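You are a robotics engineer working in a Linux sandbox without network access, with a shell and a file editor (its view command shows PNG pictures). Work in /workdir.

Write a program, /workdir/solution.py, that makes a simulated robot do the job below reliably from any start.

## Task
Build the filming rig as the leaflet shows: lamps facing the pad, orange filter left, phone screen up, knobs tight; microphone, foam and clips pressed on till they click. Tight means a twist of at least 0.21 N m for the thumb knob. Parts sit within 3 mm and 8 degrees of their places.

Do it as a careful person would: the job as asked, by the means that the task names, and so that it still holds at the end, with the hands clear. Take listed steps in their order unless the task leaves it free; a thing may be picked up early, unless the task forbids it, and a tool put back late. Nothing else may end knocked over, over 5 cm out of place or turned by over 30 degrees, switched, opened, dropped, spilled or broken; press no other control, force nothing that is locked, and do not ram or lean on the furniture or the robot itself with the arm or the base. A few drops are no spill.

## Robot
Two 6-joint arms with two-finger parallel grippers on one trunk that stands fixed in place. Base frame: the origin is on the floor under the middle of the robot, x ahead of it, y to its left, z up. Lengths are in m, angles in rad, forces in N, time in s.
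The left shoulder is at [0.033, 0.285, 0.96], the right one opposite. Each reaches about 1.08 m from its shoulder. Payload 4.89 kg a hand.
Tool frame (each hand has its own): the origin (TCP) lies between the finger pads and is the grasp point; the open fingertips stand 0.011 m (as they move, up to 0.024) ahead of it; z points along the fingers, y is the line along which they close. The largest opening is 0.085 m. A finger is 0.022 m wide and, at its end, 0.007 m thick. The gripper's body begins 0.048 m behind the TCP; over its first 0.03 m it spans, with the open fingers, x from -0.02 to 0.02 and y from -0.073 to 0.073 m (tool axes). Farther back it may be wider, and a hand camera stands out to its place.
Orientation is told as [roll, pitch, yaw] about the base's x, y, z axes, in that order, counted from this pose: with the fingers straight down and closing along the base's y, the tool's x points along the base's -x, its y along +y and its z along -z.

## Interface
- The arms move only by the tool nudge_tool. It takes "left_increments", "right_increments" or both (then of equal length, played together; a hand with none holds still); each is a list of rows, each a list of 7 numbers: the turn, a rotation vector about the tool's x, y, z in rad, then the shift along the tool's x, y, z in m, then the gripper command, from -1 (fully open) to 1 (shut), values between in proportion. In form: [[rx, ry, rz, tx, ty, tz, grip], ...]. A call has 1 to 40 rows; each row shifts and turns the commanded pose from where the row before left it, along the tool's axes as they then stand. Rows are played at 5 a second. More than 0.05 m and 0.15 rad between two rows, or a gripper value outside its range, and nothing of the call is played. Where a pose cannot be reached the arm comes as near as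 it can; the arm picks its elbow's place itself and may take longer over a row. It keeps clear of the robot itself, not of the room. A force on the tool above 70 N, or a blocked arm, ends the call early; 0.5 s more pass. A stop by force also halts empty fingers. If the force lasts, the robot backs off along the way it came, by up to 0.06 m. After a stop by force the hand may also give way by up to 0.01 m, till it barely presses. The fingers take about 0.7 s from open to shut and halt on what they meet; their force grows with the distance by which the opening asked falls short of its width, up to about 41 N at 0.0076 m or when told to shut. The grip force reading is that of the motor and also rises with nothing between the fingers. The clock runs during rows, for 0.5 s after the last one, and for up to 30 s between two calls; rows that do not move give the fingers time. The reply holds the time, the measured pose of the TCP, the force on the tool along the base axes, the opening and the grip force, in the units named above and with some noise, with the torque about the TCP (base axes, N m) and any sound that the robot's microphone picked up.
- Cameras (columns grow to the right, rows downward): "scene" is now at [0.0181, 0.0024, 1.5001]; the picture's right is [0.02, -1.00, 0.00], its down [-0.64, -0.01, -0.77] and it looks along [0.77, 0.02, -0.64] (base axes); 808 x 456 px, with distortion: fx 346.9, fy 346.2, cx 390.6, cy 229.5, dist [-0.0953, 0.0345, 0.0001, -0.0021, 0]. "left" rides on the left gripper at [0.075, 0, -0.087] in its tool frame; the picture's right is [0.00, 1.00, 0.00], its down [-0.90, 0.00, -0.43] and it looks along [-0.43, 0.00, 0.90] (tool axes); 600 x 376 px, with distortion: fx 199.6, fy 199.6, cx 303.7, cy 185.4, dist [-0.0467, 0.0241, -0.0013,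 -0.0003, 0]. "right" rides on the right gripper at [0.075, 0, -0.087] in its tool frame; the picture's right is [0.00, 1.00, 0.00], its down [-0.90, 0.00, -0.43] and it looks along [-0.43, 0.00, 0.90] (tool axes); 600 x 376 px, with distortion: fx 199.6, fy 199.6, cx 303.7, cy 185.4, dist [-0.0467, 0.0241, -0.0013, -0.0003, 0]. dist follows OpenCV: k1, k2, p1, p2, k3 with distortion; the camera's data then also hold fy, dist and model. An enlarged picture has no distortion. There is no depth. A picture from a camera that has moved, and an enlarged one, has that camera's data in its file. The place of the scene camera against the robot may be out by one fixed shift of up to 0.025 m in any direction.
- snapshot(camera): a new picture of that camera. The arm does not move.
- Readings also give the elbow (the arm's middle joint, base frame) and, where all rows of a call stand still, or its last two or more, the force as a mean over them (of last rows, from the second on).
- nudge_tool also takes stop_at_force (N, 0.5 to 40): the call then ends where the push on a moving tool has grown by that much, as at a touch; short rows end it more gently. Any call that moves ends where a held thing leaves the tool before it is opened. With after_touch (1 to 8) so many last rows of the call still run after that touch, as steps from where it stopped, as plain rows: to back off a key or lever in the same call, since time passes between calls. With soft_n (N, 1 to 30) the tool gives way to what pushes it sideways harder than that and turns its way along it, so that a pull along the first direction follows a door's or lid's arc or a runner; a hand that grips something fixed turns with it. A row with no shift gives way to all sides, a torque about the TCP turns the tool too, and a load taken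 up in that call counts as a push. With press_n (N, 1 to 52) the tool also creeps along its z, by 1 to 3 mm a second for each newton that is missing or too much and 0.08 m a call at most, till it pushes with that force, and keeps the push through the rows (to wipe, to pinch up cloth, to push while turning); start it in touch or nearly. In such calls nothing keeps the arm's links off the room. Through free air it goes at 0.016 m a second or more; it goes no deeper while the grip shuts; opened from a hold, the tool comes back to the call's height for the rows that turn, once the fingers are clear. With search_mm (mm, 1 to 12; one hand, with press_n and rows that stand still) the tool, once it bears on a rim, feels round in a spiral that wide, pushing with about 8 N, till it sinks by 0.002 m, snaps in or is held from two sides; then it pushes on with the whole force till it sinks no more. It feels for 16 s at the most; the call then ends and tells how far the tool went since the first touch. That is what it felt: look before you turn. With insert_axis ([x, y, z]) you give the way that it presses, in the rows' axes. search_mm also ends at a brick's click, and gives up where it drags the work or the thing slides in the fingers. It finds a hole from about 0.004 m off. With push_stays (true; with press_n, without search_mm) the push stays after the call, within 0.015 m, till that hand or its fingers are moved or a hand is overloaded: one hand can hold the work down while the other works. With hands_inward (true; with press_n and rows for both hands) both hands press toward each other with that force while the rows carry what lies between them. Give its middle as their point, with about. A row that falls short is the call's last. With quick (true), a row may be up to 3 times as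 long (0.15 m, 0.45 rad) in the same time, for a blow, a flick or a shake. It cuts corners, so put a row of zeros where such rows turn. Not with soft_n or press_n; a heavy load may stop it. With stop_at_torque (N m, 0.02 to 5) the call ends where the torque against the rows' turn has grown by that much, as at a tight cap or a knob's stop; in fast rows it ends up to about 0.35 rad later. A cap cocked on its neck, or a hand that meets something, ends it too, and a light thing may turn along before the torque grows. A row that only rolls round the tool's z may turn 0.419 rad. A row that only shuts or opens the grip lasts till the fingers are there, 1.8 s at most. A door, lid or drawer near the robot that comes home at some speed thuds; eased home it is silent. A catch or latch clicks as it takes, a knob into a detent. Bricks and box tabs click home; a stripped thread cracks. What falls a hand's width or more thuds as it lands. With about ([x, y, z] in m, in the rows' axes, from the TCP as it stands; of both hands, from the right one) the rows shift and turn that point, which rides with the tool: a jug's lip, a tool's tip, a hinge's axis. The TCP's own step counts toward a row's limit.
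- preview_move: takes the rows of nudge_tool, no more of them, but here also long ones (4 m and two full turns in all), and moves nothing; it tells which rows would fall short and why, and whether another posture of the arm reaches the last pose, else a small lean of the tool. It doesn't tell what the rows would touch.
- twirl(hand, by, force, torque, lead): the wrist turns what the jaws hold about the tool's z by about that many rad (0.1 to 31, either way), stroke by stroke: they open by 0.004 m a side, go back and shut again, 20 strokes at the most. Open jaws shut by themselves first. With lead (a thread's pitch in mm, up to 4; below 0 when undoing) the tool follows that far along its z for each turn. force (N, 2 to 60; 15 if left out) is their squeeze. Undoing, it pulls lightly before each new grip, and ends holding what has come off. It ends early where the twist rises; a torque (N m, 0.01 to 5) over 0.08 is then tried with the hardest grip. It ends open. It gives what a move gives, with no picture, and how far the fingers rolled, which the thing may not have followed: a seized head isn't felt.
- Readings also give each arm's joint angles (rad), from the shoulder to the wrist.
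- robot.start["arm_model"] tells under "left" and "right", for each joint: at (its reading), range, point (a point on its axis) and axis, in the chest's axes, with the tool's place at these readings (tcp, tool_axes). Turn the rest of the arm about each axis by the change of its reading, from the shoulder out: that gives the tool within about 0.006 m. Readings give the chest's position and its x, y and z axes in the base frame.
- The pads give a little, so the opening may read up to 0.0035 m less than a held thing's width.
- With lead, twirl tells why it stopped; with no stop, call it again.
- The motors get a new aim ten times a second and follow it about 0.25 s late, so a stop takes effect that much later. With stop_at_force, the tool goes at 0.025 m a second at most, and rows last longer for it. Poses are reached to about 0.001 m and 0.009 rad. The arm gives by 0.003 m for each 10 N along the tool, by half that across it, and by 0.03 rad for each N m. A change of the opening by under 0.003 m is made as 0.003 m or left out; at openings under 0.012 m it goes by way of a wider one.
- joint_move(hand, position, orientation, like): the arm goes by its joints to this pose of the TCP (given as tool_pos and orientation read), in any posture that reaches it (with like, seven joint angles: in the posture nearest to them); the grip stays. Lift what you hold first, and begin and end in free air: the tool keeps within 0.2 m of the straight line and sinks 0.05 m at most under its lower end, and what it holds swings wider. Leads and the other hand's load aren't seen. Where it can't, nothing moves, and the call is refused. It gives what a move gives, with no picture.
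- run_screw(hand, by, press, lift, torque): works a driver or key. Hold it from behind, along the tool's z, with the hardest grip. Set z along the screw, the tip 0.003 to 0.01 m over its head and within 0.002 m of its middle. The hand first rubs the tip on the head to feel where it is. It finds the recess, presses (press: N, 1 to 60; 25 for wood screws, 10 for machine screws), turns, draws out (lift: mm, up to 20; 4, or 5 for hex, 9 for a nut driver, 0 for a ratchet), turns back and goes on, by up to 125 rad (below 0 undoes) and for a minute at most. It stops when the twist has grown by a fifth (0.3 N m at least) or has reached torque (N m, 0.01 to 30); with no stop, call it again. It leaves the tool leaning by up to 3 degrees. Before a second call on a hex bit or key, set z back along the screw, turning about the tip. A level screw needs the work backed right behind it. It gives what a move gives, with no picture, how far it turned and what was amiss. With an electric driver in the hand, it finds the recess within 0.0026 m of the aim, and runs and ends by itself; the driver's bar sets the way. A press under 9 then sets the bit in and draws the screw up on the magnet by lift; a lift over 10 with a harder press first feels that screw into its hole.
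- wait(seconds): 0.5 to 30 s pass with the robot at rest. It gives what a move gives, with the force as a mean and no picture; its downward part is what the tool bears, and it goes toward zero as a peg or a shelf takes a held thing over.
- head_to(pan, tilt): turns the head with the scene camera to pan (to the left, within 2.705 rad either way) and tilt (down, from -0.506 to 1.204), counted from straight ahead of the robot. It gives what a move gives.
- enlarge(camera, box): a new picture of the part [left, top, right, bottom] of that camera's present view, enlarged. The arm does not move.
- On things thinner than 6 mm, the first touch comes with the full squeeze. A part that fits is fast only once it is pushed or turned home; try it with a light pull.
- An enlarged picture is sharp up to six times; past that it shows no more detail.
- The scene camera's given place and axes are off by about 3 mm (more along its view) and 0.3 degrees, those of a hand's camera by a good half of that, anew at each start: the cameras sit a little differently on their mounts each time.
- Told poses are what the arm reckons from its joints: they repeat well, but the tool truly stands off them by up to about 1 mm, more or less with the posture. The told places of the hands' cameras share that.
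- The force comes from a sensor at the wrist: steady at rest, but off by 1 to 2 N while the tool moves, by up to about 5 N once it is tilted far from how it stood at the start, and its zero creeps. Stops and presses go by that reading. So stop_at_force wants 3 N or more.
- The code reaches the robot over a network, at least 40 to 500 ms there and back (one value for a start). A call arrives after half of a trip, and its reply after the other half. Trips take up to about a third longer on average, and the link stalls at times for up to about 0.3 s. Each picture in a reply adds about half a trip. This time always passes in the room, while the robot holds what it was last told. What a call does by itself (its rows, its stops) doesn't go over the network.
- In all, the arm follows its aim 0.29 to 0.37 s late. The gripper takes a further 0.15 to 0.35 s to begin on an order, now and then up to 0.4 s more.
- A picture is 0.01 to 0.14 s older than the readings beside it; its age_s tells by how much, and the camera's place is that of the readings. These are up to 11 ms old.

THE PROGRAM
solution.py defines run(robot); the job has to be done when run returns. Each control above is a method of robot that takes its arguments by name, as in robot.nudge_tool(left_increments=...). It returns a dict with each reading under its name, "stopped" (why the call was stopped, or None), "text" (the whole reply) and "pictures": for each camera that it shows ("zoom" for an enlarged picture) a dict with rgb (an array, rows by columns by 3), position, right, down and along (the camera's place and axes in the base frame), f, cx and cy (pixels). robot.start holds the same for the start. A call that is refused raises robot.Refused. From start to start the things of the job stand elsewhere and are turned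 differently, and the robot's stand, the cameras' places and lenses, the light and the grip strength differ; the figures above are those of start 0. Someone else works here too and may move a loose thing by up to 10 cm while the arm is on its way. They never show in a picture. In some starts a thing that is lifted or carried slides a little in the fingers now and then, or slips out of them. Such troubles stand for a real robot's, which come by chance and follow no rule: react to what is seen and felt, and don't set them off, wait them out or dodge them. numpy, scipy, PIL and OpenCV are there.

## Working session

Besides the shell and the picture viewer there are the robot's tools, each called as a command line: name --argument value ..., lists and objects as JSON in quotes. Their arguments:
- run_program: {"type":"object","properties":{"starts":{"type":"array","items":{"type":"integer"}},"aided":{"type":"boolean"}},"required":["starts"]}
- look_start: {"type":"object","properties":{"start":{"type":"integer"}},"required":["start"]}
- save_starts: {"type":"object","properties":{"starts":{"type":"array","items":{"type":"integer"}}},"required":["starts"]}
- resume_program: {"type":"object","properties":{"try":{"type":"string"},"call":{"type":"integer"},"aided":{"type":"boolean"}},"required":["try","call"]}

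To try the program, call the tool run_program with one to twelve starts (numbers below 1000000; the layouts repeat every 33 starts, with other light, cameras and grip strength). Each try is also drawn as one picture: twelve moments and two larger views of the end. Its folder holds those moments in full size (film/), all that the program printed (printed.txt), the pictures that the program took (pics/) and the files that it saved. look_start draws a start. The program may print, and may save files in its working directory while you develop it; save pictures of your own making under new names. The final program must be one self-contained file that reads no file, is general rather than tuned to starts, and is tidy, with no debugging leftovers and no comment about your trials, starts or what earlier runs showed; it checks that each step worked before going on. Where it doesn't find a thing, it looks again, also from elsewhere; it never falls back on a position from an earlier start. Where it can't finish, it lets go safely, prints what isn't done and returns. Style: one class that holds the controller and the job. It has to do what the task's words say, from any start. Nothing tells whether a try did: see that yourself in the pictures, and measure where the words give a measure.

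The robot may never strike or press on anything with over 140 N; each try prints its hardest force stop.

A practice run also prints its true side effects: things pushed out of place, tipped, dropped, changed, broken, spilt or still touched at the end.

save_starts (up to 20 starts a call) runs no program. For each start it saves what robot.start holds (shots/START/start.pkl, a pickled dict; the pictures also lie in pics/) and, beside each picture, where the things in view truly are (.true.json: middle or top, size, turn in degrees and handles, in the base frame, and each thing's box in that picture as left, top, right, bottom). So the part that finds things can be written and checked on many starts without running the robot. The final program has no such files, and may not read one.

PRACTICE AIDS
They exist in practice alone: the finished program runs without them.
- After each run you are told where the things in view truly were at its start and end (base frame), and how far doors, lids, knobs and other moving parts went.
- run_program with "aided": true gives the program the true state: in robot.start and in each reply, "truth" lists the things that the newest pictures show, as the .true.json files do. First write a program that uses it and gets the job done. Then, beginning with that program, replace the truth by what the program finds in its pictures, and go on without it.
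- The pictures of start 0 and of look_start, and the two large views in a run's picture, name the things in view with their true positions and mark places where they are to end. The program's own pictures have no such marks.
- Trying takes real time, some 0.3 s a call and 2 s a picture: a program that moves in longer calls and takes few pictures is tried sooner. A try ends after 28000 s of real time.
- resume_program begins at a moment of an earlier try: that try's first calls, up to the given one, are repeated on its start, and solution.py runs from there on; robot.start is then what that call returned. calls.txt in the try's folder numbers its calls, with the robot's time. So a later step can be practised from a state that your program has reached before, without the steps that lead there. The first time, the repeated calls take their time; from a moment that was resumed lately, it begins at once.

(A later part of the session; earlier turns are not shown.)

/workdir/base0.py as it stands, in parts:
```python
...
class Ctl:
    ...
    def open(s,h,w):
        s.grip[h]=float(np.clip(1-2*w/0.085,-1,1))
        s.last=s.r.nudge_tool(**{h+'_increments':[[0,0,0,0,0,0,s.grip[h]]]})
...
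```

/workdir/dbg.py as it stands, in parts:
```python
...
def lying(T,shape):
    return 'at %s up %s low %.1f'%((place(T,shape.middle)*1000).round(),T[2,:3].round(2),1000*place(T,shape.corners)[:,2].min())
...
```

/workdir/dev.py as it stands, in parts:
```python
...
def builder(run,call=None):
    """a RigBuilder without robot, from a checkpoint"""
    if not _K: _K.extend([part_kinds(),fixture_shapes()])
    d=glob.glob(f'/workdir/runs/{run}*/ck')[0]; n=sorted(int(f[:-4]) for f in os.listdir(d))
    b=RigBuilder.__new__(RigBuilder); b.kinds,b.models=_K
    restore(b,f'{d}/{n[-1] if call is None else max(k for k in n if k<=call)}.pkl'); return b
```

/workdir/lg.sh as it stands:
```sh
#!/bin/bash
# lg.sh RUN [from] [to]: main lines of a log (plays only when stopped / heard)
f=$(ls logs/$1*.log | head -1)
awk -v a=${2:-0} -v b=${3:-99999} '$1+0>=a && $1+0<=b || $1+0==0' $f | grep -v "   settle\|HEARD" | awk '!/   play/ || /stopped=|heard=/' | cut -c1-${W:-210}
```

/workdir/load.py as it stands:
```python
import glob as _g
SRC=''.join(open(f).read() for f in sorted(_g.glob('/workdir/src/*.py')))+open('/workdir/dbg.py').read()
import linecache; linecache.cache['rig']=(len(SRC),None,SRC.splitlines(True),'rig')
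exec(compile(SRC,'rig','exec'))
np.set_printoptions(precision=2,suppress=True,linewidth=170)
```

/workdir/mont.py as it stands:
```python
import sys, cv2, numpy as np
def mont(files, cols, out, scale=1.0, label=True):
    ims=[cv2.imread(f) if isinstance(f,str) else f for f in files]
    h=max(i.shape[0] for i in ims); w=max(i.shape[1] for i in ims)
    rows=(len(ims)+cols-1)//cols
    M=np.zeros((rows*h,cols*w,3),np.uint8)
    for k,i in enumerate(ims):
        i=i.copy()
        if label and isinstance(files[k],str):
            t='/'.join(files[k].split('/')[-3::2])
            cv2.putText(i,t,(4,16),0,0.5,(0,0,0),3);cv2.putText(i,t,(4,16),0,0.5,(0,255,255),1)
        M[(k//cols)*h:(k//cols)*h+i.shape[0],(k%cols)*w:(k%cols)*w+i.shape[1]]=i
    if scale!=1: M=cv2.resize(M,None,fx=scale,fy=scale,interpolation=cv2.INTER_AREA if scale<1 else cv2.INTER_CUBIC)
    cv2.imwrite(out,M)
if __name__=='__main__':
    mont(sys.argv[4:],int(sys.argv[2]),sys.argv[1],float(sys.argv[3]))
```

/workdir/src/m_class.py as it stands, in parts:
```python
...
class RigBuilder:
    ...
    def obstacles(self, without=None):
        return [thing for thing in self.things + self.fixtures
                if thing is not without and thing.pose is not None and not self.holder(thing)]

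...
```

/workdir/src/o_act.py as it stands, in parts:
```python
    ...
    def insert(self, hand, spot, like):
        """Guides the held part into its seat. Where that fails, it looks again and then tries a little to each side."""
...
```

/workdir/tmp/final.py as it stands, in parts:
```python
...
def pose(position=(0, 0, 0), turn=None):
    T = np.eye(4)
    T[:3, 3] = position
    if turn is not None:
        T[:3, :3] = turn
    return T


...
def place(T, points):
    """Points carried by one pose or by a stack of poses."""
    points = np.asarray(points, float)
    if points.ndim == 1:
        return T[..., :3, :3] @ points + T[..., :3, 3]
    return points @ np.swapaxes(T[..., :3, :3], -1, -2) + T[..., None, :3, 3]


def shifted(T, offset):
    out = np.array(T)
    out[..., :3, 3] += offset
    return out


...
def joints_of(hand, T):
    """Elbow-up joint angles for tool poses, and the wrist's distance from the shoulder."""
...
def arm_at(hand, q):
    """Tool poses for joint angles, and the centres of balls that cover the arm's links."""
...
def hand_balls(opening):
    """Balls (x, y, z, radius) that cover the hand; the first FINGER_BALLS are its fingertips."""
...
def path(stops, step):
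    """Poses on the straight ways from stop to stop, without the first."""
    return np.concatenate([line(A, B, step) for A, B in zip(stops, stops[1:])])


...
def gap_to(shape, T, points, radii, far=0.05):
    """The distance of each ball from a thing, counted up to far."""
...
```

```bash
cd /workdir && W=170 ./lg.sh 022_start3 264 470 | grep -v "   play\|peek spread" | head -70; ls runs/022_start3/ov/0[234]*jpg | awk -F/ '$4>="0264" && $4<="0440" {printf "%s ", $4}'
```

```text
   0     0 ==== checkpoint base real 5 cpu 4
 266   688 inspect blue filter support 0.97 of [0.97 0.96] [0.8 0.8] d [-0.9 -2.5 -0.7] r [0.3 0.  0.1] at [ 745. -280.  773.] up [0.01 0.   1.  ] low 747.3
 266   688 PLAN blue filter 0.95 right 1 tilt [0.35 0.71] w 3.10
 269   694 pick blue filter right gap 23.1 support 1.00 d [ 0.2 -0.3 -0. ] r [-0.1  0.   0.4]
 275   706 hold [0.99 0.99] d [0.7 0.1 0.4] r [-0.1  0.2 -0. ] open 3.3
 279   715 host lamp 2 support 0.90 d [0.08 0.3  0.13] r [0.14 0.07 0.06] lean [0.14 0.57]
 281   718 hold [0.98 0.98] d [-0.  -0.1 -0. ] r [ 0.   0.1 -0.1] open 3.3
 287   731 IN short 36.8 off [-0.4 -0.3 36.8] r [-0.2  0.3  0. ] F [-0.7 -0.8  0.3]
 288   748 IN searched short 36.0 off [-2.6 -1.9 36. ] r [-0.3  0.1  0.1] F [-0.8 -0.8  6.7]
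 293   756 host lamp 2 support 0.90 d [-1.58 -5.47  0.05] r [ 0.07  0.05 -0.9 ] lean [0.2  0.49]
 295   760 hold [0.97 0.88 0.97 0.97 0.92 0.97] d [-2.9  0.7  7.2] r [-1.6  1.4  0.2] open 3.3
 297   762 hold [0.94 0.94] d [ 0.  -0.1 -0.1] r [-0.1  0.1 -0. ] open 3.3
 301   772 IN short 29.3 off [ 0.3 -0.1 29.3] r [-0.1  0.2  0.1] F [-0.6 -1.   0.4]
 302   789 IN searched short 28.6 off [-2.2 -1.8 28.6] r [-0.1 -0.  -0.5] F [-1.  -0.7  6.7]
 305   793 hold [0.95 0.95] d [ 0.  -0.1 -0.2] r [ 0.1  0.3 -0. ] open 3.3
 309   803 IN short 28.9 off [ 0.4  0.3 28.9] r [0.2 0.2 0. ] F [-0.7 -0.4  0.4]
 310   821 IN searched short 27.1 off [ 1.  -0.4 27.1] r [ 0.5  0.5 -0.4] F [-1.  -0.7  6.6]
 313   825 hold [0.74 0.61 0.69 0.73 0.71 0.74] d [ 1.1 -0.6  4. ] r [ 1.   8.1 -0.2] open 3.3
 315   827 hold [0.8  0.73 0.72 0.75 0.74 0.66] d [ 0.1  0.  -0. ] r [ 0.1  0.  -0.1] open 3.3
 322   843 IN short 26.1 off [-0.6  1.2 26.1] r [-0.   0.2  0.2] F [-1.  -0.9 -0.1]
 323   861 IN searched short 24.4 off [-0.1  1.5 24.4] r [-0.4  0.4  0.7] F [-1.6 -1.4  6.6]
 328   869 host lamp 2 support 0.89 d [ 1.36  4.85 -0.23] r [ 0.14 -0.05 -0.04] lean [0.14 0.35]
 330   872 hold [0.94 0.82 0.81 0.79 0.73 0.94] d [ 1.2  0.1 -6.1] r [-0.  -1.8  0. ] open 3.3
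 332   875 hold [0.9  0.83 0.83 0.64 0.81 0.85] d [ 0.  0. -0.] r [-0.  0.  0.] open 3.3
 337   886 IN short 30.6 off [-0.1  0.4 30.6] r [-0.1 -0.1  0.1] F [-1.  -1.2 -0.1]
 338   904 IN searched short 29.8 off [-2.4 -0.6 29.8] r [-0.2  0.1 -0.3] F [-1.5 -1.2  6.7]
 341   908 hold [0.94 0.86 0.94 0.88 0.88 0.84] d [ 0.4  0.2 -0.1] r [-0.5  0.3  0.1] open 3.3
 344   916 IN short 30.1 off [ 0.2  1.2 30.1] r [ 0.4 -0.1  0.5] F [-1.  -0.9  0.4]
 345   933 IN searched short 29.7 off [-2.  -0.9 29.7] r [ 0.1  0.  -0.5] F [-1.5 -1.1  6.8]
 348   944 hold [0.97 0.97] d [ 0.1 -0.  -0.2] r [ 0.   0.3 -0.1] open 3.3
 350   950 PUT off [ 0.3  0.1 -3. ] r [0.1 0.  0.2] F [ 0.4 -0.2 -0.9]
 352   954 TROUBLE it does not go in
 352   954 ==== checkpoint orange filter real 582 cpu 70
 356   964 inspect blue filter support 0.78 of [0.78 0.78] [0.64 0.65] d [ 0.1 -2.9  1.6] r [ -0.1  -0.1 179.4] at [ 647. -122.  765.] up [-0.  0.  1.] low 738.6
 356   964 PLAN blue filter 0.95 right 1 tilt [0.06 0.37] w 3.10
 360   977 pick blue filter right gap 23.1 support 1.00 d [ 1.3 -0.5 -0. ] r [ 0.  -0.1  0.3]
 365   988 hold [1. 1.] d [-0.3  0.4 -0.1] r [-0.5 -0.1 -0. ] open 3.3
 369   995 host lamp 2 support 0.90 d [-0.2  -0.08  0.47] r [ 0.07  0.02 -0.3 ] lean [0.17 0.28]
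 371   999 hold [0.97 0.88 0.96 0.91 0.91 0.97] d [ 1.9 -0.3 -1.8] r [ 0.8 -0.4 -0.2] open 3.3
 380  1022 IN short 3.2 off [0.2 0.2 3.2] r [-0.2  0.1 -0. ] F [-0.8 -0.5  0. ]
 381  1039 IN searched short 2.2 off [0.5 2.4 2.2] r [-0.2  0.5  0.8] F [-2.8 -0.8  7. ]
 386  1048 host lamp 2 support 0.92 d [-0.91 -1.53 -0.19] r [ 0.05 -0.    0.29] lean [0.16 0.23]
 388  1052 hold [0.98 0.91 0.95 0.96 0.96 0.98] d [-0.2  0.2 -0.1] r [-0.3  0.  -0. ] open 3.3
 397  1070 IN short 39.8 off [ 0.  -0.4 39.8] r [ 0.2 -0.1 -0.2] F [-0.8 -0.8  0. ]
 398  1077 IN searched short 2.6 off [ 1.3 -0.3  2.6] r [ 0.1  0.2 -0.2] F [-0.5 -0.8  4.5]
 401  1082 hold [0.95 0.88 0.92 0.83 0.87 0.8 ] d [-0.1  0.2  0. ] r [-0.4 -0.  -0.1] open 3.3
 407  1099 IN short 2.6 off [0.1 0.3 2.6] r [ 0.1 -0.2 -0.1] F [-0.6 -0.6  0.4]
 408  1116 IN searched short 1.7 off [1.5 1.4 1.7] r [0.3 0.2 2. ] F [-1.7 -0.7  6.9]
 411  1121 RESULT blue filter 1 0.89 [-2.59 -0.57  1.87] 1.7 deg
 417  1131 RESULT blue filter 3 0.85 [-0.52 -0.36  0.31] 1.6 deg
 417  1131 ==== checkpoint orange filter real 684 cpu 77
 422  1149 inspect orange filter support 0.85 of [0.82 0.85] [0.61 0.63] d [ 1.3  1.6 -1. ] r [-0.2  0.2  0.1] at [769. 280. 773.] up [-0.  0.  1.] low 746.9
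 422  1149 PLAN orange filter 1.04 left 1 tilt [0.23 0.38] w 34.90
 425  1159 pick orange filter left gap 54.9 support 0.95 d [-0.2 -0.9 -0.1] r [-0.  -0.1 -0. ]
 430  1170 hold [0.98 0.98] d [-0.9 -0.3  0. ] r [ 0.3 -0.3 -0.1] open 34.8
 434  1180 host lamp 2 support 0.93 d [ 0.28 -0.17 -0.09] r [-0.04  0.02 -0.21] lean [-0.34  0.14]
 436  1183 hold [1. 1.] d [0.1 0.1 0.1] r [ 0.1 -0.3 -0. ] open 34.8
 439  1195 IN short -0.2 off [ 0.4  0.1 -0.2] r [-0.1  0.1 -0.1] F [ 0.3 -0.2  1. ]
 442  1199 RESULT orange filter 1 1.00 [ 0.76  0.03 -0.29] 0.2 deg
 442  1199 ==== checkpoint upright real 714 cpu 80
 446  1210 inspect upright support 0.90 of [0.9 0.9] [0.63 0.63] d [ 2.4  2.2 -1. ] r [ 0.6 -0.1 -0. ] at [927. 198. 833.] up [0.   0.01 1.  ] low 746.9
 446  1210 PLAN right upright 0.45 left 1 tilt [15.14 15.06] w 19.70
 449  1221 pick upright left gap 39.7 support 0.90 d [-0.4 -0.6  0. ] r [-0.4  0.   0.2]
 456  1235 hold [0.94 0.94] d [ 0.  -0.3 -0.1] r [ 0.3  0.3 -0.1] open 20.0
 460  1243 host base 2 support 0.98 d [-0.66 -0.98 -0.81] r [-0.18 -0.07 -0.23] lean [-0.17  0.02]
 462  1246 hold [0.95 0.95] d [-0.4  0.   0.2] r [ 0.  -0.1  0. ] open 20.0
 468  1263 IN short -0.6 off [ 0.8 -0.8 -0.6] r [-0.  -0.   0.1] F [ 2.  -1.1 -0.4]
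0266_inspect0.jpg 0266_inspect1.jpg 0269_pick0.jpg 0275_hold0.jpg 0279_host0.jpg 0279_host1.jpg 0281_hold0.jpg 0293_host0.jpg 0293_host1.jpg 0295_hold0.jpg 0297_hold0.jpg 0305_hold0.jpg 0313_hold0.jpg 0315_hold0.jpg 0328_host0.jpg 0328_host1.jpg 0330_hold0.jpg 0332_hold0.jpg 0341_hold0.jpg 0348_hold0.jpg 0356_inspect0.jpg 0356_inspect1.jpg 0360_pick0.jpg 0365_hold0.jpg 0369_host0.jpg 0369_host1.jpg 0371_hold0.jpg 0386_host0.jpg 0386_host1.jpg 0388_hold0.jpg 0401_hold0.jpg 0411_result0.jpg 0417_result0.jpg 0417_result1.jpg 0417_result2.jpg 0422_inspect0.jpg 0422_inspect1.jpg 0425_pick0.jpg 0430_hold0.jpg 0434_host0.jpg 0434_host1.jpg 0436_hold0.jpg 
```

```bash
cd /workdir/runs/022_start3/ov && python /workdir/mont.py /workdir/tmp/m.png 3 0.9 0281_hold0.jpg 0279_host0.jpg 0279_host1.jpg 0295_hold0.jpg 0313_hold0.jpg 0330_hold0.jpg 0436_hold0.jpg 0434_host0.jpg 0442_result0.jpg; cd /workdir; grep -h -A14 "PLAN .* filter" logs/02[12]*.log | grep "PLAN" | cut -c1-90; for f in logs/02[012]*.log; do awk '/PLAN/{k=($0~/filter/); if(k)print FILENAME, $0} k&&/ IN /{print "     ",$0}' $f | cut -c1-120; done | grep -v start3.log | head -70
```

```text
 303   743 PLAN blue filter 0.84 right 1 tilt [0.44 0.28] w 3.10
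 338   814 PLAN orange filter 1.04 left 1 tilt [0.63 0.63] w 34.90
 317   757 PLAN blue filter 0.91 right 1 tilt [0.36 0.33] w 3.10
 352   830 PLAN orange filter 1.04 left 1 tilt [0.46 0.44] w 34.90
 277   756 PLAN orange filter 0.85 left 1 tilt [0.51 0.46] w 3.10
 387  1076 PLAN blue filter 1.18 right 1 tilt [14.73 14.92] w 3.10
 266   688 PLAN blue filter 0.95 right 1 tilt [0.35 0.71] w 3.10
 356   964 PLAN blue filter 0.95 right 1 tilt [0.06 0.37] w 3.10
 422  1149 PLAN orange filter 1.04 left 1 tilt [0.23 0.38] w 34.90
 253   589 PLAN orange filter 0.85 left 1 tilt [1.09 0.43] w 3.10
 279   647 PLAN blue filter 0.88 right 1 tilt [0.4  0.35] w 3.10
logs/020_start1.log  363   887 PLAN blue filter 0.87 right 1 tilt [4.46 0.04] w 3.10
logs/020_start1.log  383   931 PLAN orange filter 0.85 left 1 tilt [8.83 0.34] w 3.10
       402   976 IN 0 6 short -2.8 off [-0.1  0.3 -2.8] r [-0.   0.1  0.1] F [-0.6  0.5  2.7]
logs/020_start2.log  306   646 PLAN blue filter 0.87 right 1 tilt [0.57 0.14] w 3.10
       335   703 IN 0 6 short 0.6 off [ 0.2 -0.3  0.6] r [ 0.1  0.2 -0.2] F [-0.6 -0.2  1.1]
logs/020_start2.log  343   720 PLAN orange filter 0.90 left 1 tilt [0.15 0.38] w 3.10
       363   762 IN 0 6 short -0.5 off [-0.2 -0.3 -0.5] r [ 0.1 -0.2 -0. ] F [ 0.  -0.4  1.5]
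logs/020_start26.log  773  2037 PLAN orange filter 0.85 left 1 tilt [0.65 0.33] w 3.10
logs/020_start26.log  904  2402 PLAN blue filter 1.21 right 1 tilt [15.03 15.02] w 3.10
       923  2449 IN 0 6 short -0.3 off [ 0.3 -0.1 -0.3] r [-0.   0.1  0. ] F [ 1.5 -0.2 -0.2]
logs/020_start7.log  296   640 PLAN orange filter 0.86 left 1 tilt [0.27 0.32] w 3.10
       320   689 IN 0 6 short 1.8 off [ 0.7 -0.1  1.8] r [ 0.1 -0.1 -0.2] F [-0.2 -1.6 -0.4]
logs/020_start7.log  328   707 PLAN blue filter 0.86 right 1 tilt [0.38 0.13] w 3.10
       345   742 IN 0 6 short 0.2 off [ 0.1 -0.2  0.2] r [-0.2  0.1 -0. ] F [0.9 0.4 0.7]
logs/022_start0.log  303   743 PLAN blue filter 0.84 right 1 tilt [0.44 0.28] w 3.10
       330   795 IN short -1.3 off [ 0.4 -0.5 -1.3] r [0.  0.  0.2] F [0.7 0.2 0. ]
logs/022_start0.log  338   814 PLAN orange filter 1.04 left 1 tilt [0.63 0.63] w 34.90
       361   869 IN short -1.3 off [ 0.3 -0.1 -1.3] r [-0.1 -0.   0. ] F [0.3 0.3 0.9]
logs/022_start11.log  317   757 PLAN blue filter 0.91 right 1 tilt [0.36 0.33] w 3.10
       344   811 IN short 0.7 off [-0.2 -0.4  0.7] r [ 0.2  0.1 -0.2] F [0.2 0.6 1.6]
logs/022_start11.log  352   830 PLAN orange filter 1.04 left 1 tilt [0.46 0.44] w 34.90
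       370   873 IN short -0.7 off [ 0.2 -0.1 -0.7] r [ 0.2 -0.2  0. ] F [-0.1  0.6  0.3]
logs/022_start26.log  277   756 PLAN orange filter 0.85 left 1 tilt [0.51 0.46] w 3.10
logs/022_start26.log  387  1076 PLAN blue filter 1.18 right 1 tilt [14.73 14.92] w 3.10
       404  1120 IN short -0.7 off [ 0.1  0.  -0.7] r [0.  0.  0.2] F [ 0.7 -0.3  0.8]
       287   731 IN short 36.8 off [-0.4 -0.3 36.8] r [-0.2  0.3  0. ] F [-0.7 -0.8  0.3]
       288   748 IN searched short 36.0 off [-2.6 -1.9 36. ] r [-0.3  0.1  0.1] F [-0.8 -0.8  6.7]
       301   772 IN short 29.3 off [ 0.3 -0.1 29.3] r [-0.1  0.2  0.1] F [-0.6 -1.   0.4]
       302   789 IN searched short 28.6 off [-2.2 -1.8 28.6] r [-0.1 -0.  -0.5] F [-1.  -0.7  6.7]
       309   803 IN short 28.9 off [ 0.4  0.3 28.9] r [0.2 0.2 0. ] F [-0.7 -0.4  0.4]
       310   821 IN searched short 27.1 off [ 1.  -0.4 27.1] r [ 0.5  0.5 -0.4] F [-1.  -0.7  6.6]
       322   843 IN short 26.1 off [-0.6  1.2 26.1] r [-0.   0.2  0.2] F [-1.  -0.9 -0.1]
       323   861 IN searched short 24.4 off [-0.1  1.5 24.4] r [-0.4  0.4  0.7] F [-1.6 -1.4  6.6]
       337   886 IN short 30.6 off [-0.1  0.4 30.6] r [-0.1 -0.1  0.1] F [-1.  -1.2 -0.1]
       338   904 IN searched short 29.8 off [-2.4 -0.6 29.8] r [-0.2  0.1 -0.3] F [-1.5 -1.2  6.7]
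       344   916 IN short 30.1 off [ 0.2  1.2 30.1] r [ 0.4 -0.1  0.5] F [-1.  -0.9  0.4]
       345   933 IN searched short 29.7 off [-2.  -0.9 29.7] r [ 0.1  0.  -0.5] F [-1.5 -1.1  6.8]
       380  1022 IN short 3.2 off [0.2 0.2 3.2] r [-0.2  0.1 -0. ] F [-0.8 -0.5  0. ]
       381  1039 IN searched short 2.2 off [0.5 2.4 2.2] r [-0.2  0.5  0.8] F [-2.8 -0.8  7. ]
       397  1070 IN short 39.8 off [ 0.  -0.4 39.8] r [ 0.2 -0.1 -0.2] F [-0.8 -0.8  0. ]
       398  1077 IN searched short 2.6 off [ 1.3 -0.3  2.6] r [ 0.1  0.2 -0.2] F [-0.5 -0.8  4.5]
       407  1099 IN short 2.6 off [0.1 0.3 2.6] r [ 0.1 -0.2 -0.1] F [-0.6 -0.6  0.4]
       408  1116 IN searched short 1.7 off [1.5 1.4 1.7] r [0.3 0.2 2. ] F [-1.7 -0.7  6.9]
       439  1195 IN short -0.2 off [ 0.4  0.1 -0.2] r [-0.1  0.1 -0.1] F [ 0.3 -0.2  1. ]
logs/022_start7.log  253   589 PLAN orange filter 0.85 left 1 tilt [1.09 0.43] w 3.10
       271   627 IN short 2.0 off [0.4 0.5 2. ] r [ 0.1 -0.  -0.2] F [ 0.  -1.1 -0.5]
logs/022_start7.log  279   647 PLAN blue filter 0.88 right 1 tilt [0.4  0.35] w 3.10
       301   690 IN short -0.4 off [ 0.2 -0.  -0.4] r [ 0.2  0.2 -0.1] F [0.8 0.6 1.1]
```

View /workdir/tmp/m.png

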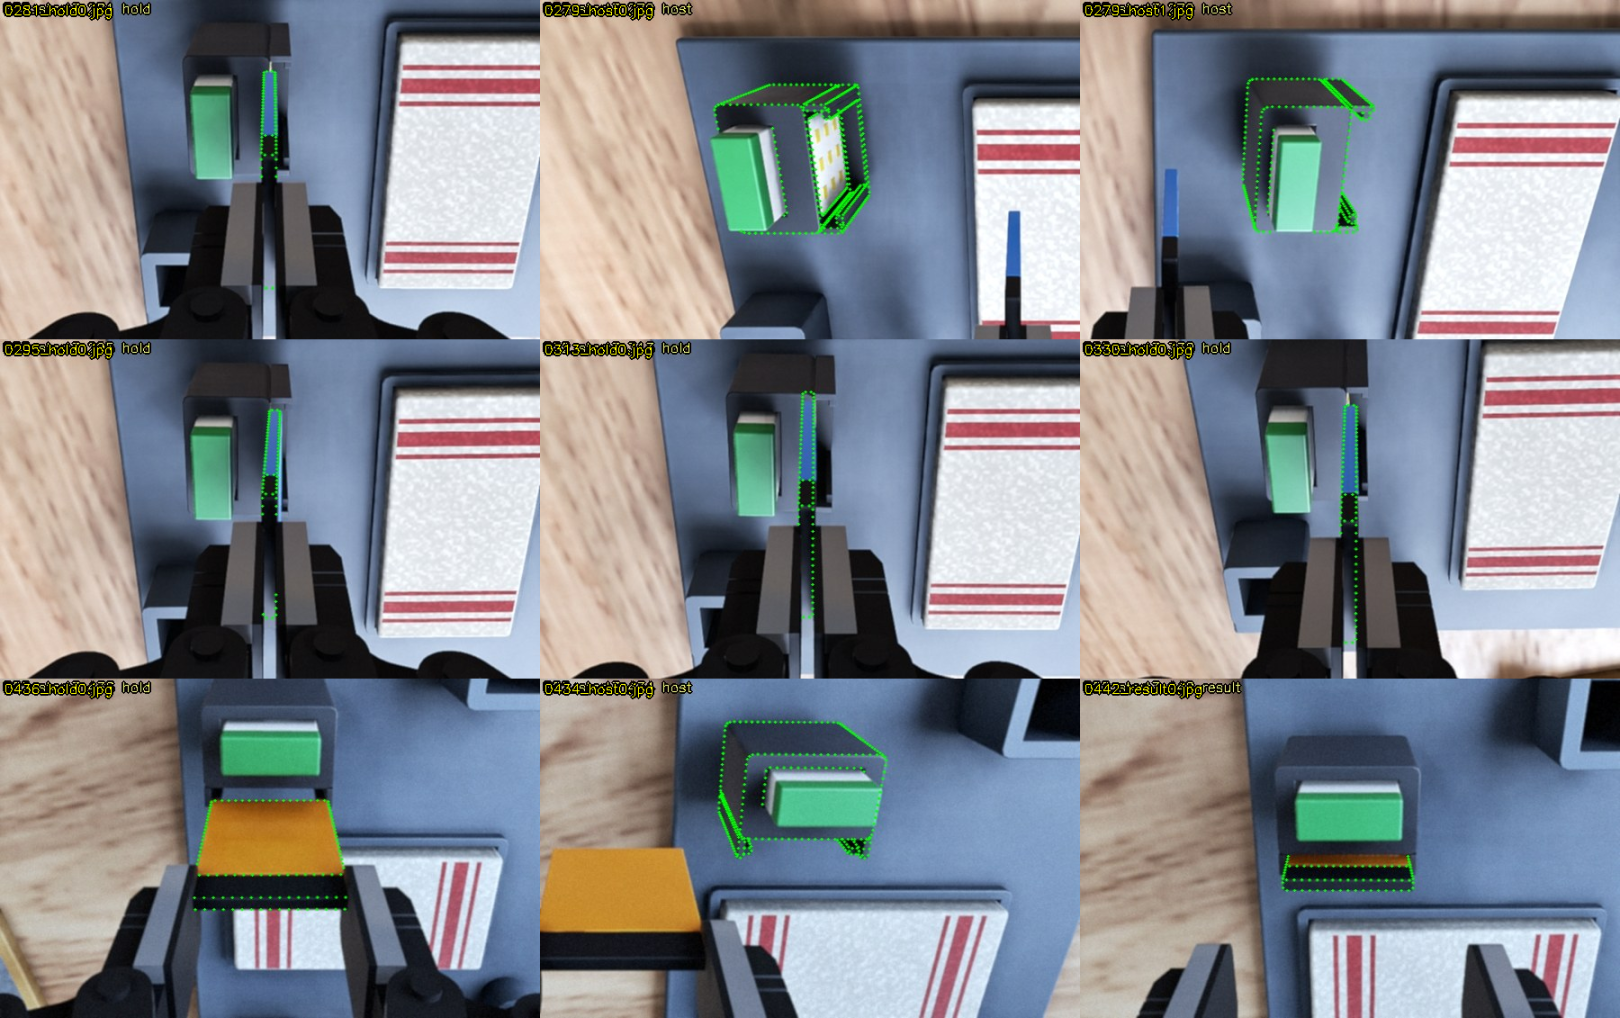

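```bash
cd /workdir && W=150 ./lg.sh 022_start11 378 520 | grep -v "   play\|peek spread" | head -42; cd runs/022_start11/ov; ls *jpg | awk '$1>="0385" && $1<="0440" {printf "%s ", $1}'
```

```text
   0     0 ==== checkpoint base real 8 cpu 5
 380   892 pick upright left gap 39.7 support 0.91 d [ 0.4 -0.2  0.1] r [0.  0.2 0.1]
 386   903 hold [0.96 0.96] d [-0.   0.   0.2] r [-0.  -0.1 -0. ] open 20.0
 390   911 host base 2 support 0.98 d [0.59 0.69 1.52] r [-0.09  0.05 -0.08] lean [0.08 0.34]
 392   913 hold [0.95 0.88 0.87 0.81 0.88 0.87] d [0.2 0.1 0.4] r [ 0.1 -0.1 -0. ] open 20.0
 395   924 IN short -0.8 off [-0.4  0.6 -0.8] r [-0.  0.  0.] F [-0.7  0.2  0.8]
 398   927 RESULT right upright 1 0.91 [0.1  0.32 0.08] 0.4 deg
 398   927 ==== checkpoint upright real 564 cpu 87
 403   945 inspect upright support 0.90 of [0.9 0.9] [0.66 0.66] d [-0.6 -0.6  0.7] r [-0.2  0.1  0.5] at [ 900. -147.  834.] up [-0. -0.  1.] low 748
 403   945 PLAN left upright 0.45 right 1 tilt [14.78 14.68] w 19.70
 407   958 pick upright right gap 39.7 support 0.77 d [ 0.9  0.9 -0. ] r [-0.1  0.1 -0.1]
 412   968 hold [0.93 0.86 0.9  0.9  0.91 0.91] d [ 1.3 -0.2  0.7] r [0.4 0.4 0. ] open 20.0
 416   975 host base 2 support 0.85 d [ 1.36 -0.5  -0.13] r [-0.01 -0.17  0.11] lean [-0.08  0.35]
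 418   977 hold [0.98 0.91 0.91 0.92 0.92 0.88] d [ 0.6 -0.2  0.4] r [0.2 0.5 0. ] open 20.0
 425   991 IN short 28.6 off [ 0.   0.2 28.6] r [0.1 0.1 0. ] F [0.4 1.  1. ]
 426  1008 IN searched short 27.0 off [ 1.8  1.  27. ] r [ 0.4  0.1 -0.9] F [-0.4  0.5  6.8]
 431  1014 host base 2 support 0.97 d [-0.48 -0.02  1.01] r [-0.06 -0.22  0.23] lean [-0.3  0.4]
 433  1016 hold [0.99 0.92 0.92 0.94 0.91 0.76] d [ 0.4 -0.1 -0. ] r [ 0.1  0.9 -0. ] open 20.0
 439  1028 IN short 26.2 off [ 0.4  0.1 26.2] r [-0.2  0.1 -0.2] F [-0.3  0.7  1. ]
 440  1046 IN searched short 24.4 off [ 0.3  3.1 24.4] r [ 0.1  0.7 -0.9] F [-1.1  1.   6.8]
 443  1049 hold [0.92 0.85 0.84 0.91 0.83 0.87] d [-0.5 -0.2 -0.2] r [ 0.3 -0.3  0. ] open 20.0
 449  1061 IN short 25.1 off [-0.   0.1 25.1] r [0.1 0.  0.3] F [0.2 0.8 0.5]
 450  1079 IN searched short 23.5 off [-0.   1.9 23.5] r [-0.3 -0.4  0.3] F [-0.6  0.7  6.7]
 453  1082 hold [0.95 0.88 0.86 0.9  0.88 0.9 ] d [ 0.1  0.2 -0.1] r [-0.3  0.6 -0. ] open 20.0
 457  1091 IN short 23.2 off [-0.9  0.3 23.2] r [ 0.1  0.3 -0.3] F [0.2 1.2 0.4]
 458  1108 IN searched short 21.8 off [ 0.3  0.7 21.8] r [ 0.9 -0.2  0. ] F [-0.1  1.4  6.7]
 463  1115 host base 2 support 0.96 d [-0.03  0.13  0.12] r [ 0.01 -0.13 -0.04] lean [-0.43  0.39]
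 465  1117 hold [0.95 0.88 0.88 0.89 0.91 0.89] d [-0.1 -0.  -0.2] r [0.1 0.2 0. ] open 20.0
 469  1126 IN short 22.6 off [ 0.2  0.4 22.6] r [ 0.2  0.  -0.1] F [-0.1  0.7  0.7]
 470  1144 IN searched short 20.9 off [ 0.6  0.6 20.9] r [0.8 0.6 0.5] F [-0.9  1.   6.7]
 473  1147 hold [0.92 0.84 0.84 0.92 0.74 0.89] d [-0.5 -0.2 -4.9] r [ 0.3 -1.9 -0. ] open 20.0
 475  1149 hold [0.99 0.92 0.92 0.92 0.91 0.91] d [ 0.1  0.  -0.2] r [-0. -0. -0.] open 20.0
 478  1156 IN short 26.1 off [-0.  -0.4 26.1] r [-0.3  0.   0.1] F [0.4 0.7 0.7]
 479  1173 IN searched short 24.9 off [-0.2  1.3 24.9] r [-0.4 -0.1 -0.8] F [-0.2  0.3  6.8]
 482  1181 hold [0.91 0.84 0.86 0.87 0.87 0.79] d [-0.4  0.2 -0.3] r [-0.5  0.1 -0.1] open 20.0
 484  1188 PUT off [-0.5  0.4 -1.7] r [0.1 0.1 0.1] F [0.1 0.3 2.5]
 486  1192 TROUBLE it does not go in
 486  1192 ==== checkpoint upright real 710 cpu 94
 490  1199 inspect upright support 0.91 of [0.91 0.91] [0.68 0.68] d [2.4 0.4 1.4] r [-0.   0.1  0.1] at [ 639. -455.  826.] up [-0.  0.  1.] low 739.
 490  1199 PLAN left upright 0.34 right 1 tilt [0.23 0.58] w 19.70
 493  1205 pick upright right gap 39.7 support 0.92 d [ 0.4 -0.8  0. ] r [ 0.  -0.4 -0.1]
 499  1216 hold [0.9  0.83 0.83 0.81 0.84 0.77] d [ 0.  -0.2  0.1] r [ 0.4 -0.1 -0. ] open 20.0
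0386_hold0.jpg 0390_host0.jpg 0390_host1.jpg 0392_hold0.jpg 0398_result0.jpg 0403_inspect0.jpg 0403_inspect1.jpg 0407_pick0.jpg 0412_hold0.jpg 0416_host0.jpg 0416_host1.jpg 0418_hold0.jpg 0431_host0.jpg 0431_host1.jpg 0433_hold0.jpg 
```

```bash
cd /workdir/runs/022_start11/ov && python /workdir/mont.py /workdir/tmp/m.png 3 0.9 0418_hold0.jpg 0416_host0.jpg 0416_host1.jpg 0433_hold0.jpg 0392_hold0.jpg 0499_hold0.jpg
```

```text
(no output)
```

View /workdir/tmp/m.png

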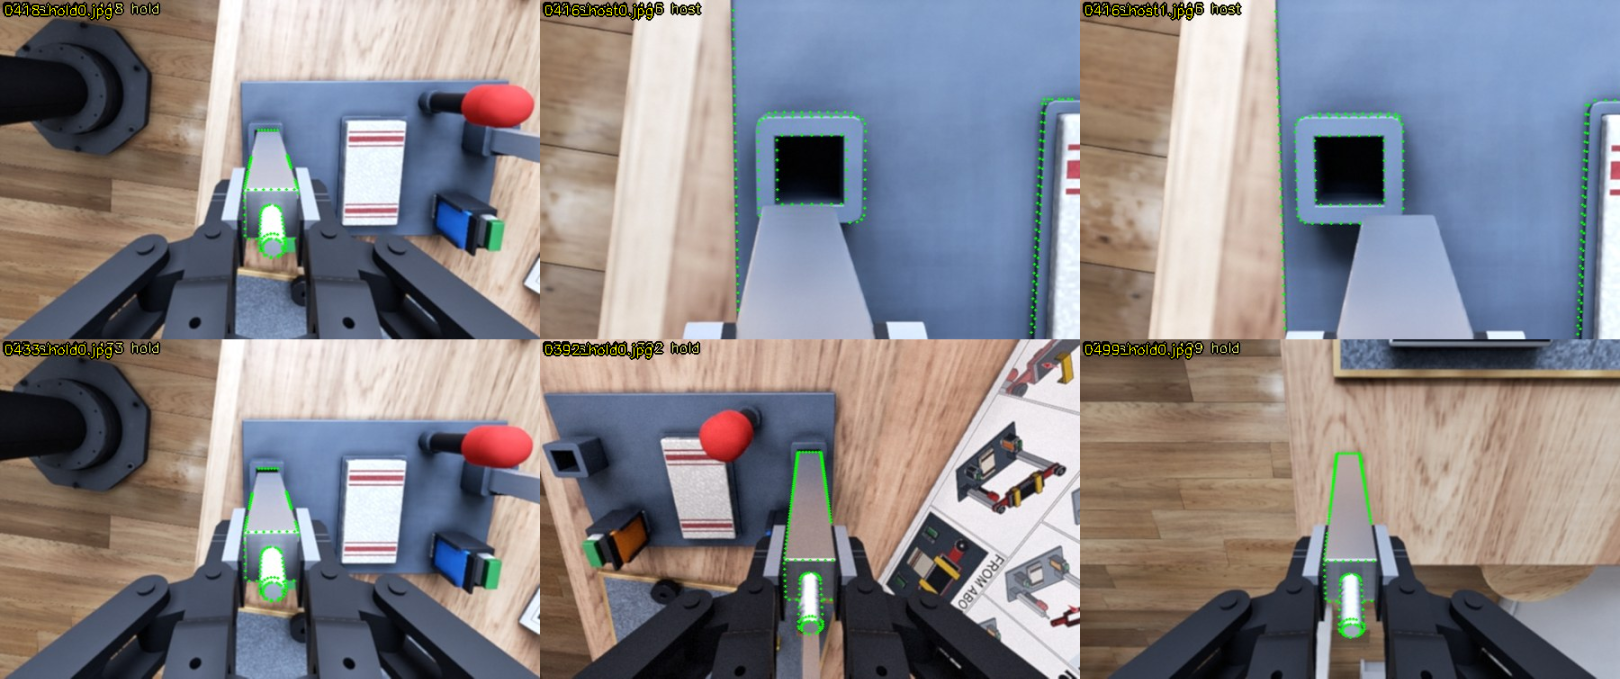

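```bash
cd /workdir && for f in logs/01[789]*.log logs/02*.log; do awk -v f=$(basename $f .log) '/PLAN/{p=$4" "$5; c=$1; n++} /left the tool/{print f, "pick#"n, p, "plan@"c, "at", $1, "open", $(NF>0?0:0)~/open 0\.|open -0/?"empty":"held"} /slipped out/{print f, "pick#"n, p, "plan@"c, "OUT at", $1}' $f; done | cut -c1-100; echo; grep -c PLAN logs/01[789]*.log logs/02*.log | tr '\n' ' ' | sed 's/logs\///g'; echo; grep -h -B7 "slipped out" logs/022_start11.log | cut -c1-220
```

```text
019_start26 pick#3 pad 0.55 plan@271 at 331 open empty
019_start26 pick#4 pad 3.38 plan@445 at 454 open held
019_start26 pick#4 pad 3.38 plan@445 OUT at 495
020_start2 pick#3 foam 1.37 plan@158 at 164 open held
020_start26 pick#14 orange filter plan@773 at 783 open empty
020_start7 pick#12 bridge 0.65 plan@436 at 445 open held
020_start7 pick#12 bridge 0.65 plan@436 OUT at 483
021_start0 pick#1 pad 0.54 plan@42 at 56 open held
021_start0 pick#1 pad 0.54 plan@42 OUT at 93
021_start0 pick#4 foam 0.56 plan@190 at 197 open held
021_start3 pick#3 foam 0.58 plan@96 at 102 open held
021_start3 pick#3 foam 0.58 plan@96 at 103 open held
022_start0 pick#3 foam 0.58 plan@104 at 112 open held
022_start11 pick#19 phone 0.63 plan@797 at 808 open held
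022_start11 pick#19 phone 0.63 plan@797 OUT at 809
022_start29 pick#3 foam 0.48 plan@98 at 118 open held
022_start29 pick#3 foam 0.48 plan@98 at 250 open empty
022_start29 pick#4 foam 3.28 plan@329 OUT at 341
022_start29 pick#5 foam 1.52 plan@381 OUT at 393
022_start7 pick#3 foam 0.44 plan@105 at 113 open held

017_start15.log:15 018_start15.log:2 019_start0.log:6 019_start15.log:19 019_start26.log:4 019_start7.log:0 020_start0.log:3 020_start1.log:10 020_start2.log:18 020_start26.log:15 020_start3.log:7 020_start7.log:12 021_start0.log:4 021_start26.log:9 021_start3.log:15 021_start7.log:7 022_start0.log:19 022_start11.log:19 022_start26.log:11 022_start29.log:5 022_start3.log:20 022_start7.log:17 
 802  2048    play right 14 {'stop_at_force': 7} miss [-0.7 -0.  -0. ] [ 0.1 -0.1 -0.1] F [0.7 0.2 0.2] open 75.9 hardest press of base, trunk or arm so far=65 N
 803  2050    play right 1 {} miss [-0.6 -0.   0.1] [ 0.2 -0.3 -0.1] F [0.9 0.3 0.5] open 55.9 hardest press of base, trunk or arm so far=65 N
 804  2053    play right 9 {'stop_at_force': 20} miss [-0.3 -0.2 -0.1] [ 0.1 -0.3 -0.1] F [ 1.3  0.9 -1.9] open 55.9 hardest press of base, trunk or arm so far=65 N
 805  2053 hold [0.95 0.88 0.88 0.86 0.88 0.85] d [-0.3 -0.   0.4] r [ 0.   0.5 -0.1] open 55.9
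 806  2060    play right 23 {} miss [ 0.6  0.3 -0.6] [-0.  -0.  -0.1] F [ 1.5  0.1 -1.2] open 55.9 hardest press of base, trunk or arm so far=65 N
 808  2063    play right 9 {} miss [ 0.3 -0.3  0. ] [ 0.1  0.2 -0.1] F [1.3 0.5 0.3] open 32.5 stopped=stopped in row 8 (right hand): the held thing left the tool; the commanded pose is now the measured one hardest press
 809  2064    play right 5 {} miss [0.  0.1 0.1] [0. 0. 0.] F [1.8 0.3 0.2] open 0.0 hardest press of base, trunk or arm so far=65 N
 809  2064 TROUBLE it slipped out of the fingers
```

```bash
cd /workdir && grep -l "hardest press" logs/02[12]*.log; grep -h -m1 -B4 "hardest press" logs/022_start11.log | cut -c1-200; python - <<'E'
import glob,re
for f in sorted(glob.glob('/workdir/logs/01[789]*.log')+glob.glob('/workdir/logs/02*.log')):
    k='';contact=False;t0=0
    for l in open(f):
        m=re.match(r'\s*(\d+)\s+(\d+) +(.*)',l)
        if not m: continue
        t=m[3]
        if t.startswith('PLAN'): k=t[5:22];contact=False;nh=0;w=t.split()[-1]
        if t.startswith('IN '): contact=True
        if t.startswith('hold') and ' d [' in t and k:
            v=[float(x) for x in re.findall(r'-?\d+\.?\d*',t.split(' d [')[1])]
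            if nh==0: t0=int(m[2])
            if not contact and (max(map(abs,v[:3]))>2.4 or max(map(abs,v[3:6]))>3) and 'foam' not in k: print(f[14:-4],m[1],k,'w',w,'n',nh,'dt',int(m[2])-t0,t[:12],v[:6])
            nh+=1
        if 'left the tool' in t and 'foam' not in k: print(f[14:-4],m[1],k,'w',w,'LEFT dt',int(m[2])-t0,'n',nh)
E
```

```text
logs/022_start11.log
 190   466    play left 5 {} miss [ 0.5 -0.8  0.1] [ 0.2  0.1 -0. ] F [2.3 0.4 0.8] open 40.0 
 190   466    settle [ 0.33 -0.6   0.  ]
 191   468    play left 5 {} miss [ 0.3  0.1 -0.3] [ 0.2  0.1 -0. ] F [2.1 0.8 0.9] open 40.0 
 191   468    settle [0.23 0.2  0.  ]
 192   471    play left 12 {'stop_at_force': 4} miss [ 0.7 -0.   8.6] [-0.1 -0.5  0.1] F [2.3 0.9 0.4] open 40.0 hardest press of base, trunk or arm so far=47 N
019_start15 720 right clip 0.56 r w 71.00 n 0 dt 0 hold [0.92 0 [-4.2, -0.0, -0.0, -0.1, -28.4, 0.2]
019_start26 51 pad 0.75 left 1 t w 58.20 n 0 dt 0 hold [0.58 0 [-2.8, 0.1, 0.7, 0.0, -1.0, -0.0]
019_start26 331 pad 0.55 left 1 t w 58.20 LEFT dt 92 n 7
019_start26 454 pad 3.38 left 2 t w 58.20 LEFT dt 2 n 1
019_start26 492 pad 3.38 left 2 t w 58.20 n 1 dt 94 hold [0.18 0 [-32.6, 0.0, -30.0, 0.0, 50.8, -0.0]
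020_start1 372 blue filter 0.87  w 3.10 n 0 dt 0 hold [0.66 0 [-44.7, 0.1, -2.0, -0.1, -83.8, 0.1]
020_start26 543 right lamp 0.31 l w 39.70 n 1 dt 20 hold [0.63 0 [0.5, -0.0, 2.1, 0.1, -4.1, 0.1]
020_start26 673 right battery 0.4 w 10.80 n 0 dt 0 hold [0.5  0 [-11.7, -0.1, 14.6, 0.0, 3.7, 0.1]
020_start26 679 right battery 0.4 w 10.80 n 1 dt 14 hold [0.6  0 [7.0, -0.2, -12.9, 0.1, -3.3, -0.1]
020_start26 783 orange filter 0.8 w 3.10 LEFT dt 5 n 1
020_start7 60 pad 0.54 left 1 t w 58.20 n 1 dt 12 hold [0.74 0 [-0.2, 0.1, 2.9, -0.0, -0.1, -0.1]
020_start7 445 bridge 0.65 left  w 62.80 LEFT dt 7 n 1
020_start7 483 bridge 0.65 left  w 62.80 n 1 dt 112 hold [0.14 0 [-21.6, -0.0, -1.8, -0.0, 58.2, -0.0]
021_start0 56 pad 0.54 left 1 t w 58.20 LEFT dt 13 n 1
021_start0 93 pad 0.54 left 1 t w 58.20 n 1 dt 91 hold [0.36 0 [-11.8, 0.0, -6.6, 0.0, 51.5, 0.0]
022_start0 89 microphone 0.54 r w 17.80 n 1 dt 19 hold [0.98 0 [1.6, -0.3, -2.8, 0.0, -0.2, 0.0]
022_start0 280 right battery 2.3 w 26.70 n 0 dt 0 hold [0.93 0 [0.0, 0.7, 3.9, -2.5, 0.9, 0.3]
022_start11 808 phone 0.63 right  w 56.00 LEFT dt 10 n 1
022_start26 82 microphone 1.52 r w 17.80 n 1 dt 15 hold [0.9  0 [-4.0, -0.0, 4.6, 0.4, 3.7, 0.2]
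022_start26 170 left lamp 0.31 le w 39.70 n 1 dt 16 hold [0.98 0 [0.8, 0.0, 3.4, -0.0, -8.6, 0.1]
022_start26 292 orange filter 0.8 w 3.10 n 1 dt 11 hold [0.93 0 [3.8, 0.0, -9.1, -0.4, -1.5, -0.1]
```

```bash
cd /workdir && sed -n '/^ 17[0-9] /p;/^ 19[2-6] /p' logs/022_start11.log | grep -v "settle\|play left [1-5] {}" | cut -c1-250; grep -n "^ *19[123]" runs/022_start11/calls.txt | cut -c1-300; cat > tmp/t.py <<'E'
import sys; sys.path.insert(0,'/workdir')
from dev import *
b=builder('022_start11',200)
print('base',lying(b.base.pose,b.base.shape),np.degrees(np.arctan2(b.base.pose[1,0],b.base.pose[0,0])),'front',b.front,'wall',b.wall,'leaflet',b.fixtures[2].pose[:3,3])
vs,Ts=pickle.load(open(sorted(glob.glob('runs/022_start11/ov/018*_hold.pkl'))[-1],'rb'))
tool=shifted(vs[0]['tool'],-0.003*Z); print(tool)
q=joints_of('left',tool)[0]; print(q); print(arm_at('left',q)[1])
for t in b.obstacles(): 
    if hasattr(t,'kind'): print(t.kind.name,(1000*place(t.pose,t.shape.middle)).round(), round(1000*gap_to(t.shape,t.pose,arm_at('left',q)[1],LINK_RADIUS,.3).min()), round(1000*gap_to(t.shape,t.pose,place(tool,hand_balls(.04)[:,:3]),hand_balls(.04)[:,3],.3).min()),end='; ')
print(b.hands['right'].aim[:3,3], arm_at('right',joints_of('right',b.hands['right'].aim)[0])[1])
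E
OMP_NUM_THREADS=1 python tmp/t.py
```

```text
 170   424    play left 17 {} miss [0.1 0.3 0.1] [ 0.  0. -0.] F [ 0.7 -0.2  2. ] open 60.3 
 171   424 pick lamp left gap 59.7 support 0.91 d [-0.9 -0.3  0.4] r [ 0.2 -0.1  0.2]
 173   430    play left 14 {'stop_at_force': 7} miss [ 0.1  0.1 -0.2] [-0.2  0.2 -0.2] F [ 0.8 -0.4  1.5] open 60.3 
 175   435    play left 9 {'stop_at_force': 20} miss [ 0.1  0.1 -0.8] [-0.2  0.  -0.2] F [ 0.9 -0.4  0.8] open 40.0 
 176   435 hold [0.93 0.86 0.85 0.85 0.84 0.87] d [-1.1 -0.1 -0.1] r [ 0.2 -0.5  0.1] open 40.0
 177   442    play left 28 {} miss [-70.3  48.4  81.8] [-82.4  -9.3  87.9] F [ 1.   0.7 -0.1] open 40.0 
 178   449    play left 28 {} miss [ 0.4  0.3 -0.1] [ 0.  -0.1 -0. ] F [1.8 1.2 1. ] open 40.0 
 192   471    play left 12 {'stop_at_force': 4} miss [ 0.7 -0.   8.6] [-0.1 -0.5  0.1] F [2.3 0.9 0.4] open 40.0 hardest press of base, trunk or arm so far=47 N
 194   475    play left 27 {'stop_at_force': 8} miss [  4.3 -24.5   6.9] [-0.8 -0.5 -0.3] F [2.6 0.1 0.7] open 40.0 stopped=stopped in row 11 (left hand): FORCE hardest press of base, trunk or arm so far=51 N
 194   475 IN short 17.8 off [-0.7 17.8  3.6] r [ 0.9  0.4 -0.3] F [2.6 0.1 0.7]
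 195   484    play left 1 {'press_n': 10, 'search_mm': 3, 'insert_axis': [0.004272590775479267, -0.9999703329803397, -0.006409222047478279]} miss [-11.2  62.5  10. ] [-0.9 -2.2 -2.1] F [ 2.7 -1.   0.8] open 40.0 stopped=stopped in row 1 (left hand): 
 195   484 IN searched short -45.2 off [ -0.7 -45.2   7. ] r [ 1.2  2.  -2.1] F [ 2.9 -3.   1.6]
191:191 467.6 s nudge_tool
192:192 470.8 s nudge_tool
193:193 472.4 s nudge_tool
base at [758.  42. 761.] up [0. 0. 1.] low 740.8 9.088835771872349 front 0.5864727510719974 wall 0.6745594995789875 leaflet [1.   0.06 0.74]
[[ 0.49  0.15  0.86  0.84]
 [ 0.08 -0.99  0.13 -0.02]
 [ 0.87  0.   -0.49  0.81]
 [ 0.    0.    0.    1.  ]]
[ 0.51  1.18  1.17  3.3   1.   -2.77]
[[ 0.65  0.09  0.84]
 [ 0.61  0.11  0.89]
 [ 0.57  0.13  0.93]
 [ 0.52  0.16  0.98]
 [ 0.66  0.11  0.84]
 [ 0.61  0.03  0.84]
 [ 0.57 -0.02  0.83]
 [ 0.6  -0.04  0.88]
 [ 0.61 -0.06  0.94]
 [ 0.67 -0.05  0.91]]
base [758.  42. 761.] 8 31; bridge [839. 464. 763.] 300 300; phone [ 732. -337.  758.] 241 218; pad [760.  33. 757.] 52 40; orange filter [748. 359. 774.] 207 300; blue filter [ 746. -232.  774.] 163 132; upright [ 901. -147.  834.] 186 86; upright [907. 282. 834.] 235 258; microphone [804. 115. 795.] 82 73; clip [ 829. -187.  761.] 170 98; clip [859. 261. 749.] 200 215; foam [804. 115. 837.] 76 67; battery [ 615. -395.  759.] 300 300; battery [687. 197. 745.] 63 173; lamp [621. 168. 756.] 26 168; lamp [683. -20. 774.] 21 19; knob [ 715. -113.  757.] 96 56; knob [772. 252. 757.] 125 205; [ 0.4  -0.45  1.16] [[ 0.25 -0.52  1.4 ]
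 [ 0.2  -0.49  1.39]
 [ 0.15 -0.47  1.39]
 [ 0.08 -0.43  1.38]
 [ 0.24 -0.54  1.4 ]
 [ 0.28 -0.46  1.4 ]
 [ 0.29 -0.39  1.4 ]
 [ 0.35 -0.42  1.4 ]
 [ 0.4  -0.45  1.42]
 [ 0.4  -0.45  1.36]]
```

```bash
cd /workdir && cat > solution.py <<'E'
import os
os.environ['OMP_NUM_THREADS']=os.environ['OPENBLAS_NUM_THREADS']='1'
import sys; sys.path.insert(0,'/workdir')
from load import *
def run(robot):
    r=robot.wait(seconds=0.5)
    print(r['left_joint angles'],r['left_elbow'],r['left_tool_pos'])
    T=pose(r['left_tool_pos'],Rotation.from_euler('xyz',r['left_orientation']).as_matrix()@DOWN)
    print(joints_of('left',T)[0])
    print([l for l in r['text'].splitlines() if 'press' in l])
    robot.head_to(pan=0.1,tilt=0.85)
    robot.enlarge(camera='scene',box=[280,130,560,330])
E
```

```text
(no output)
```

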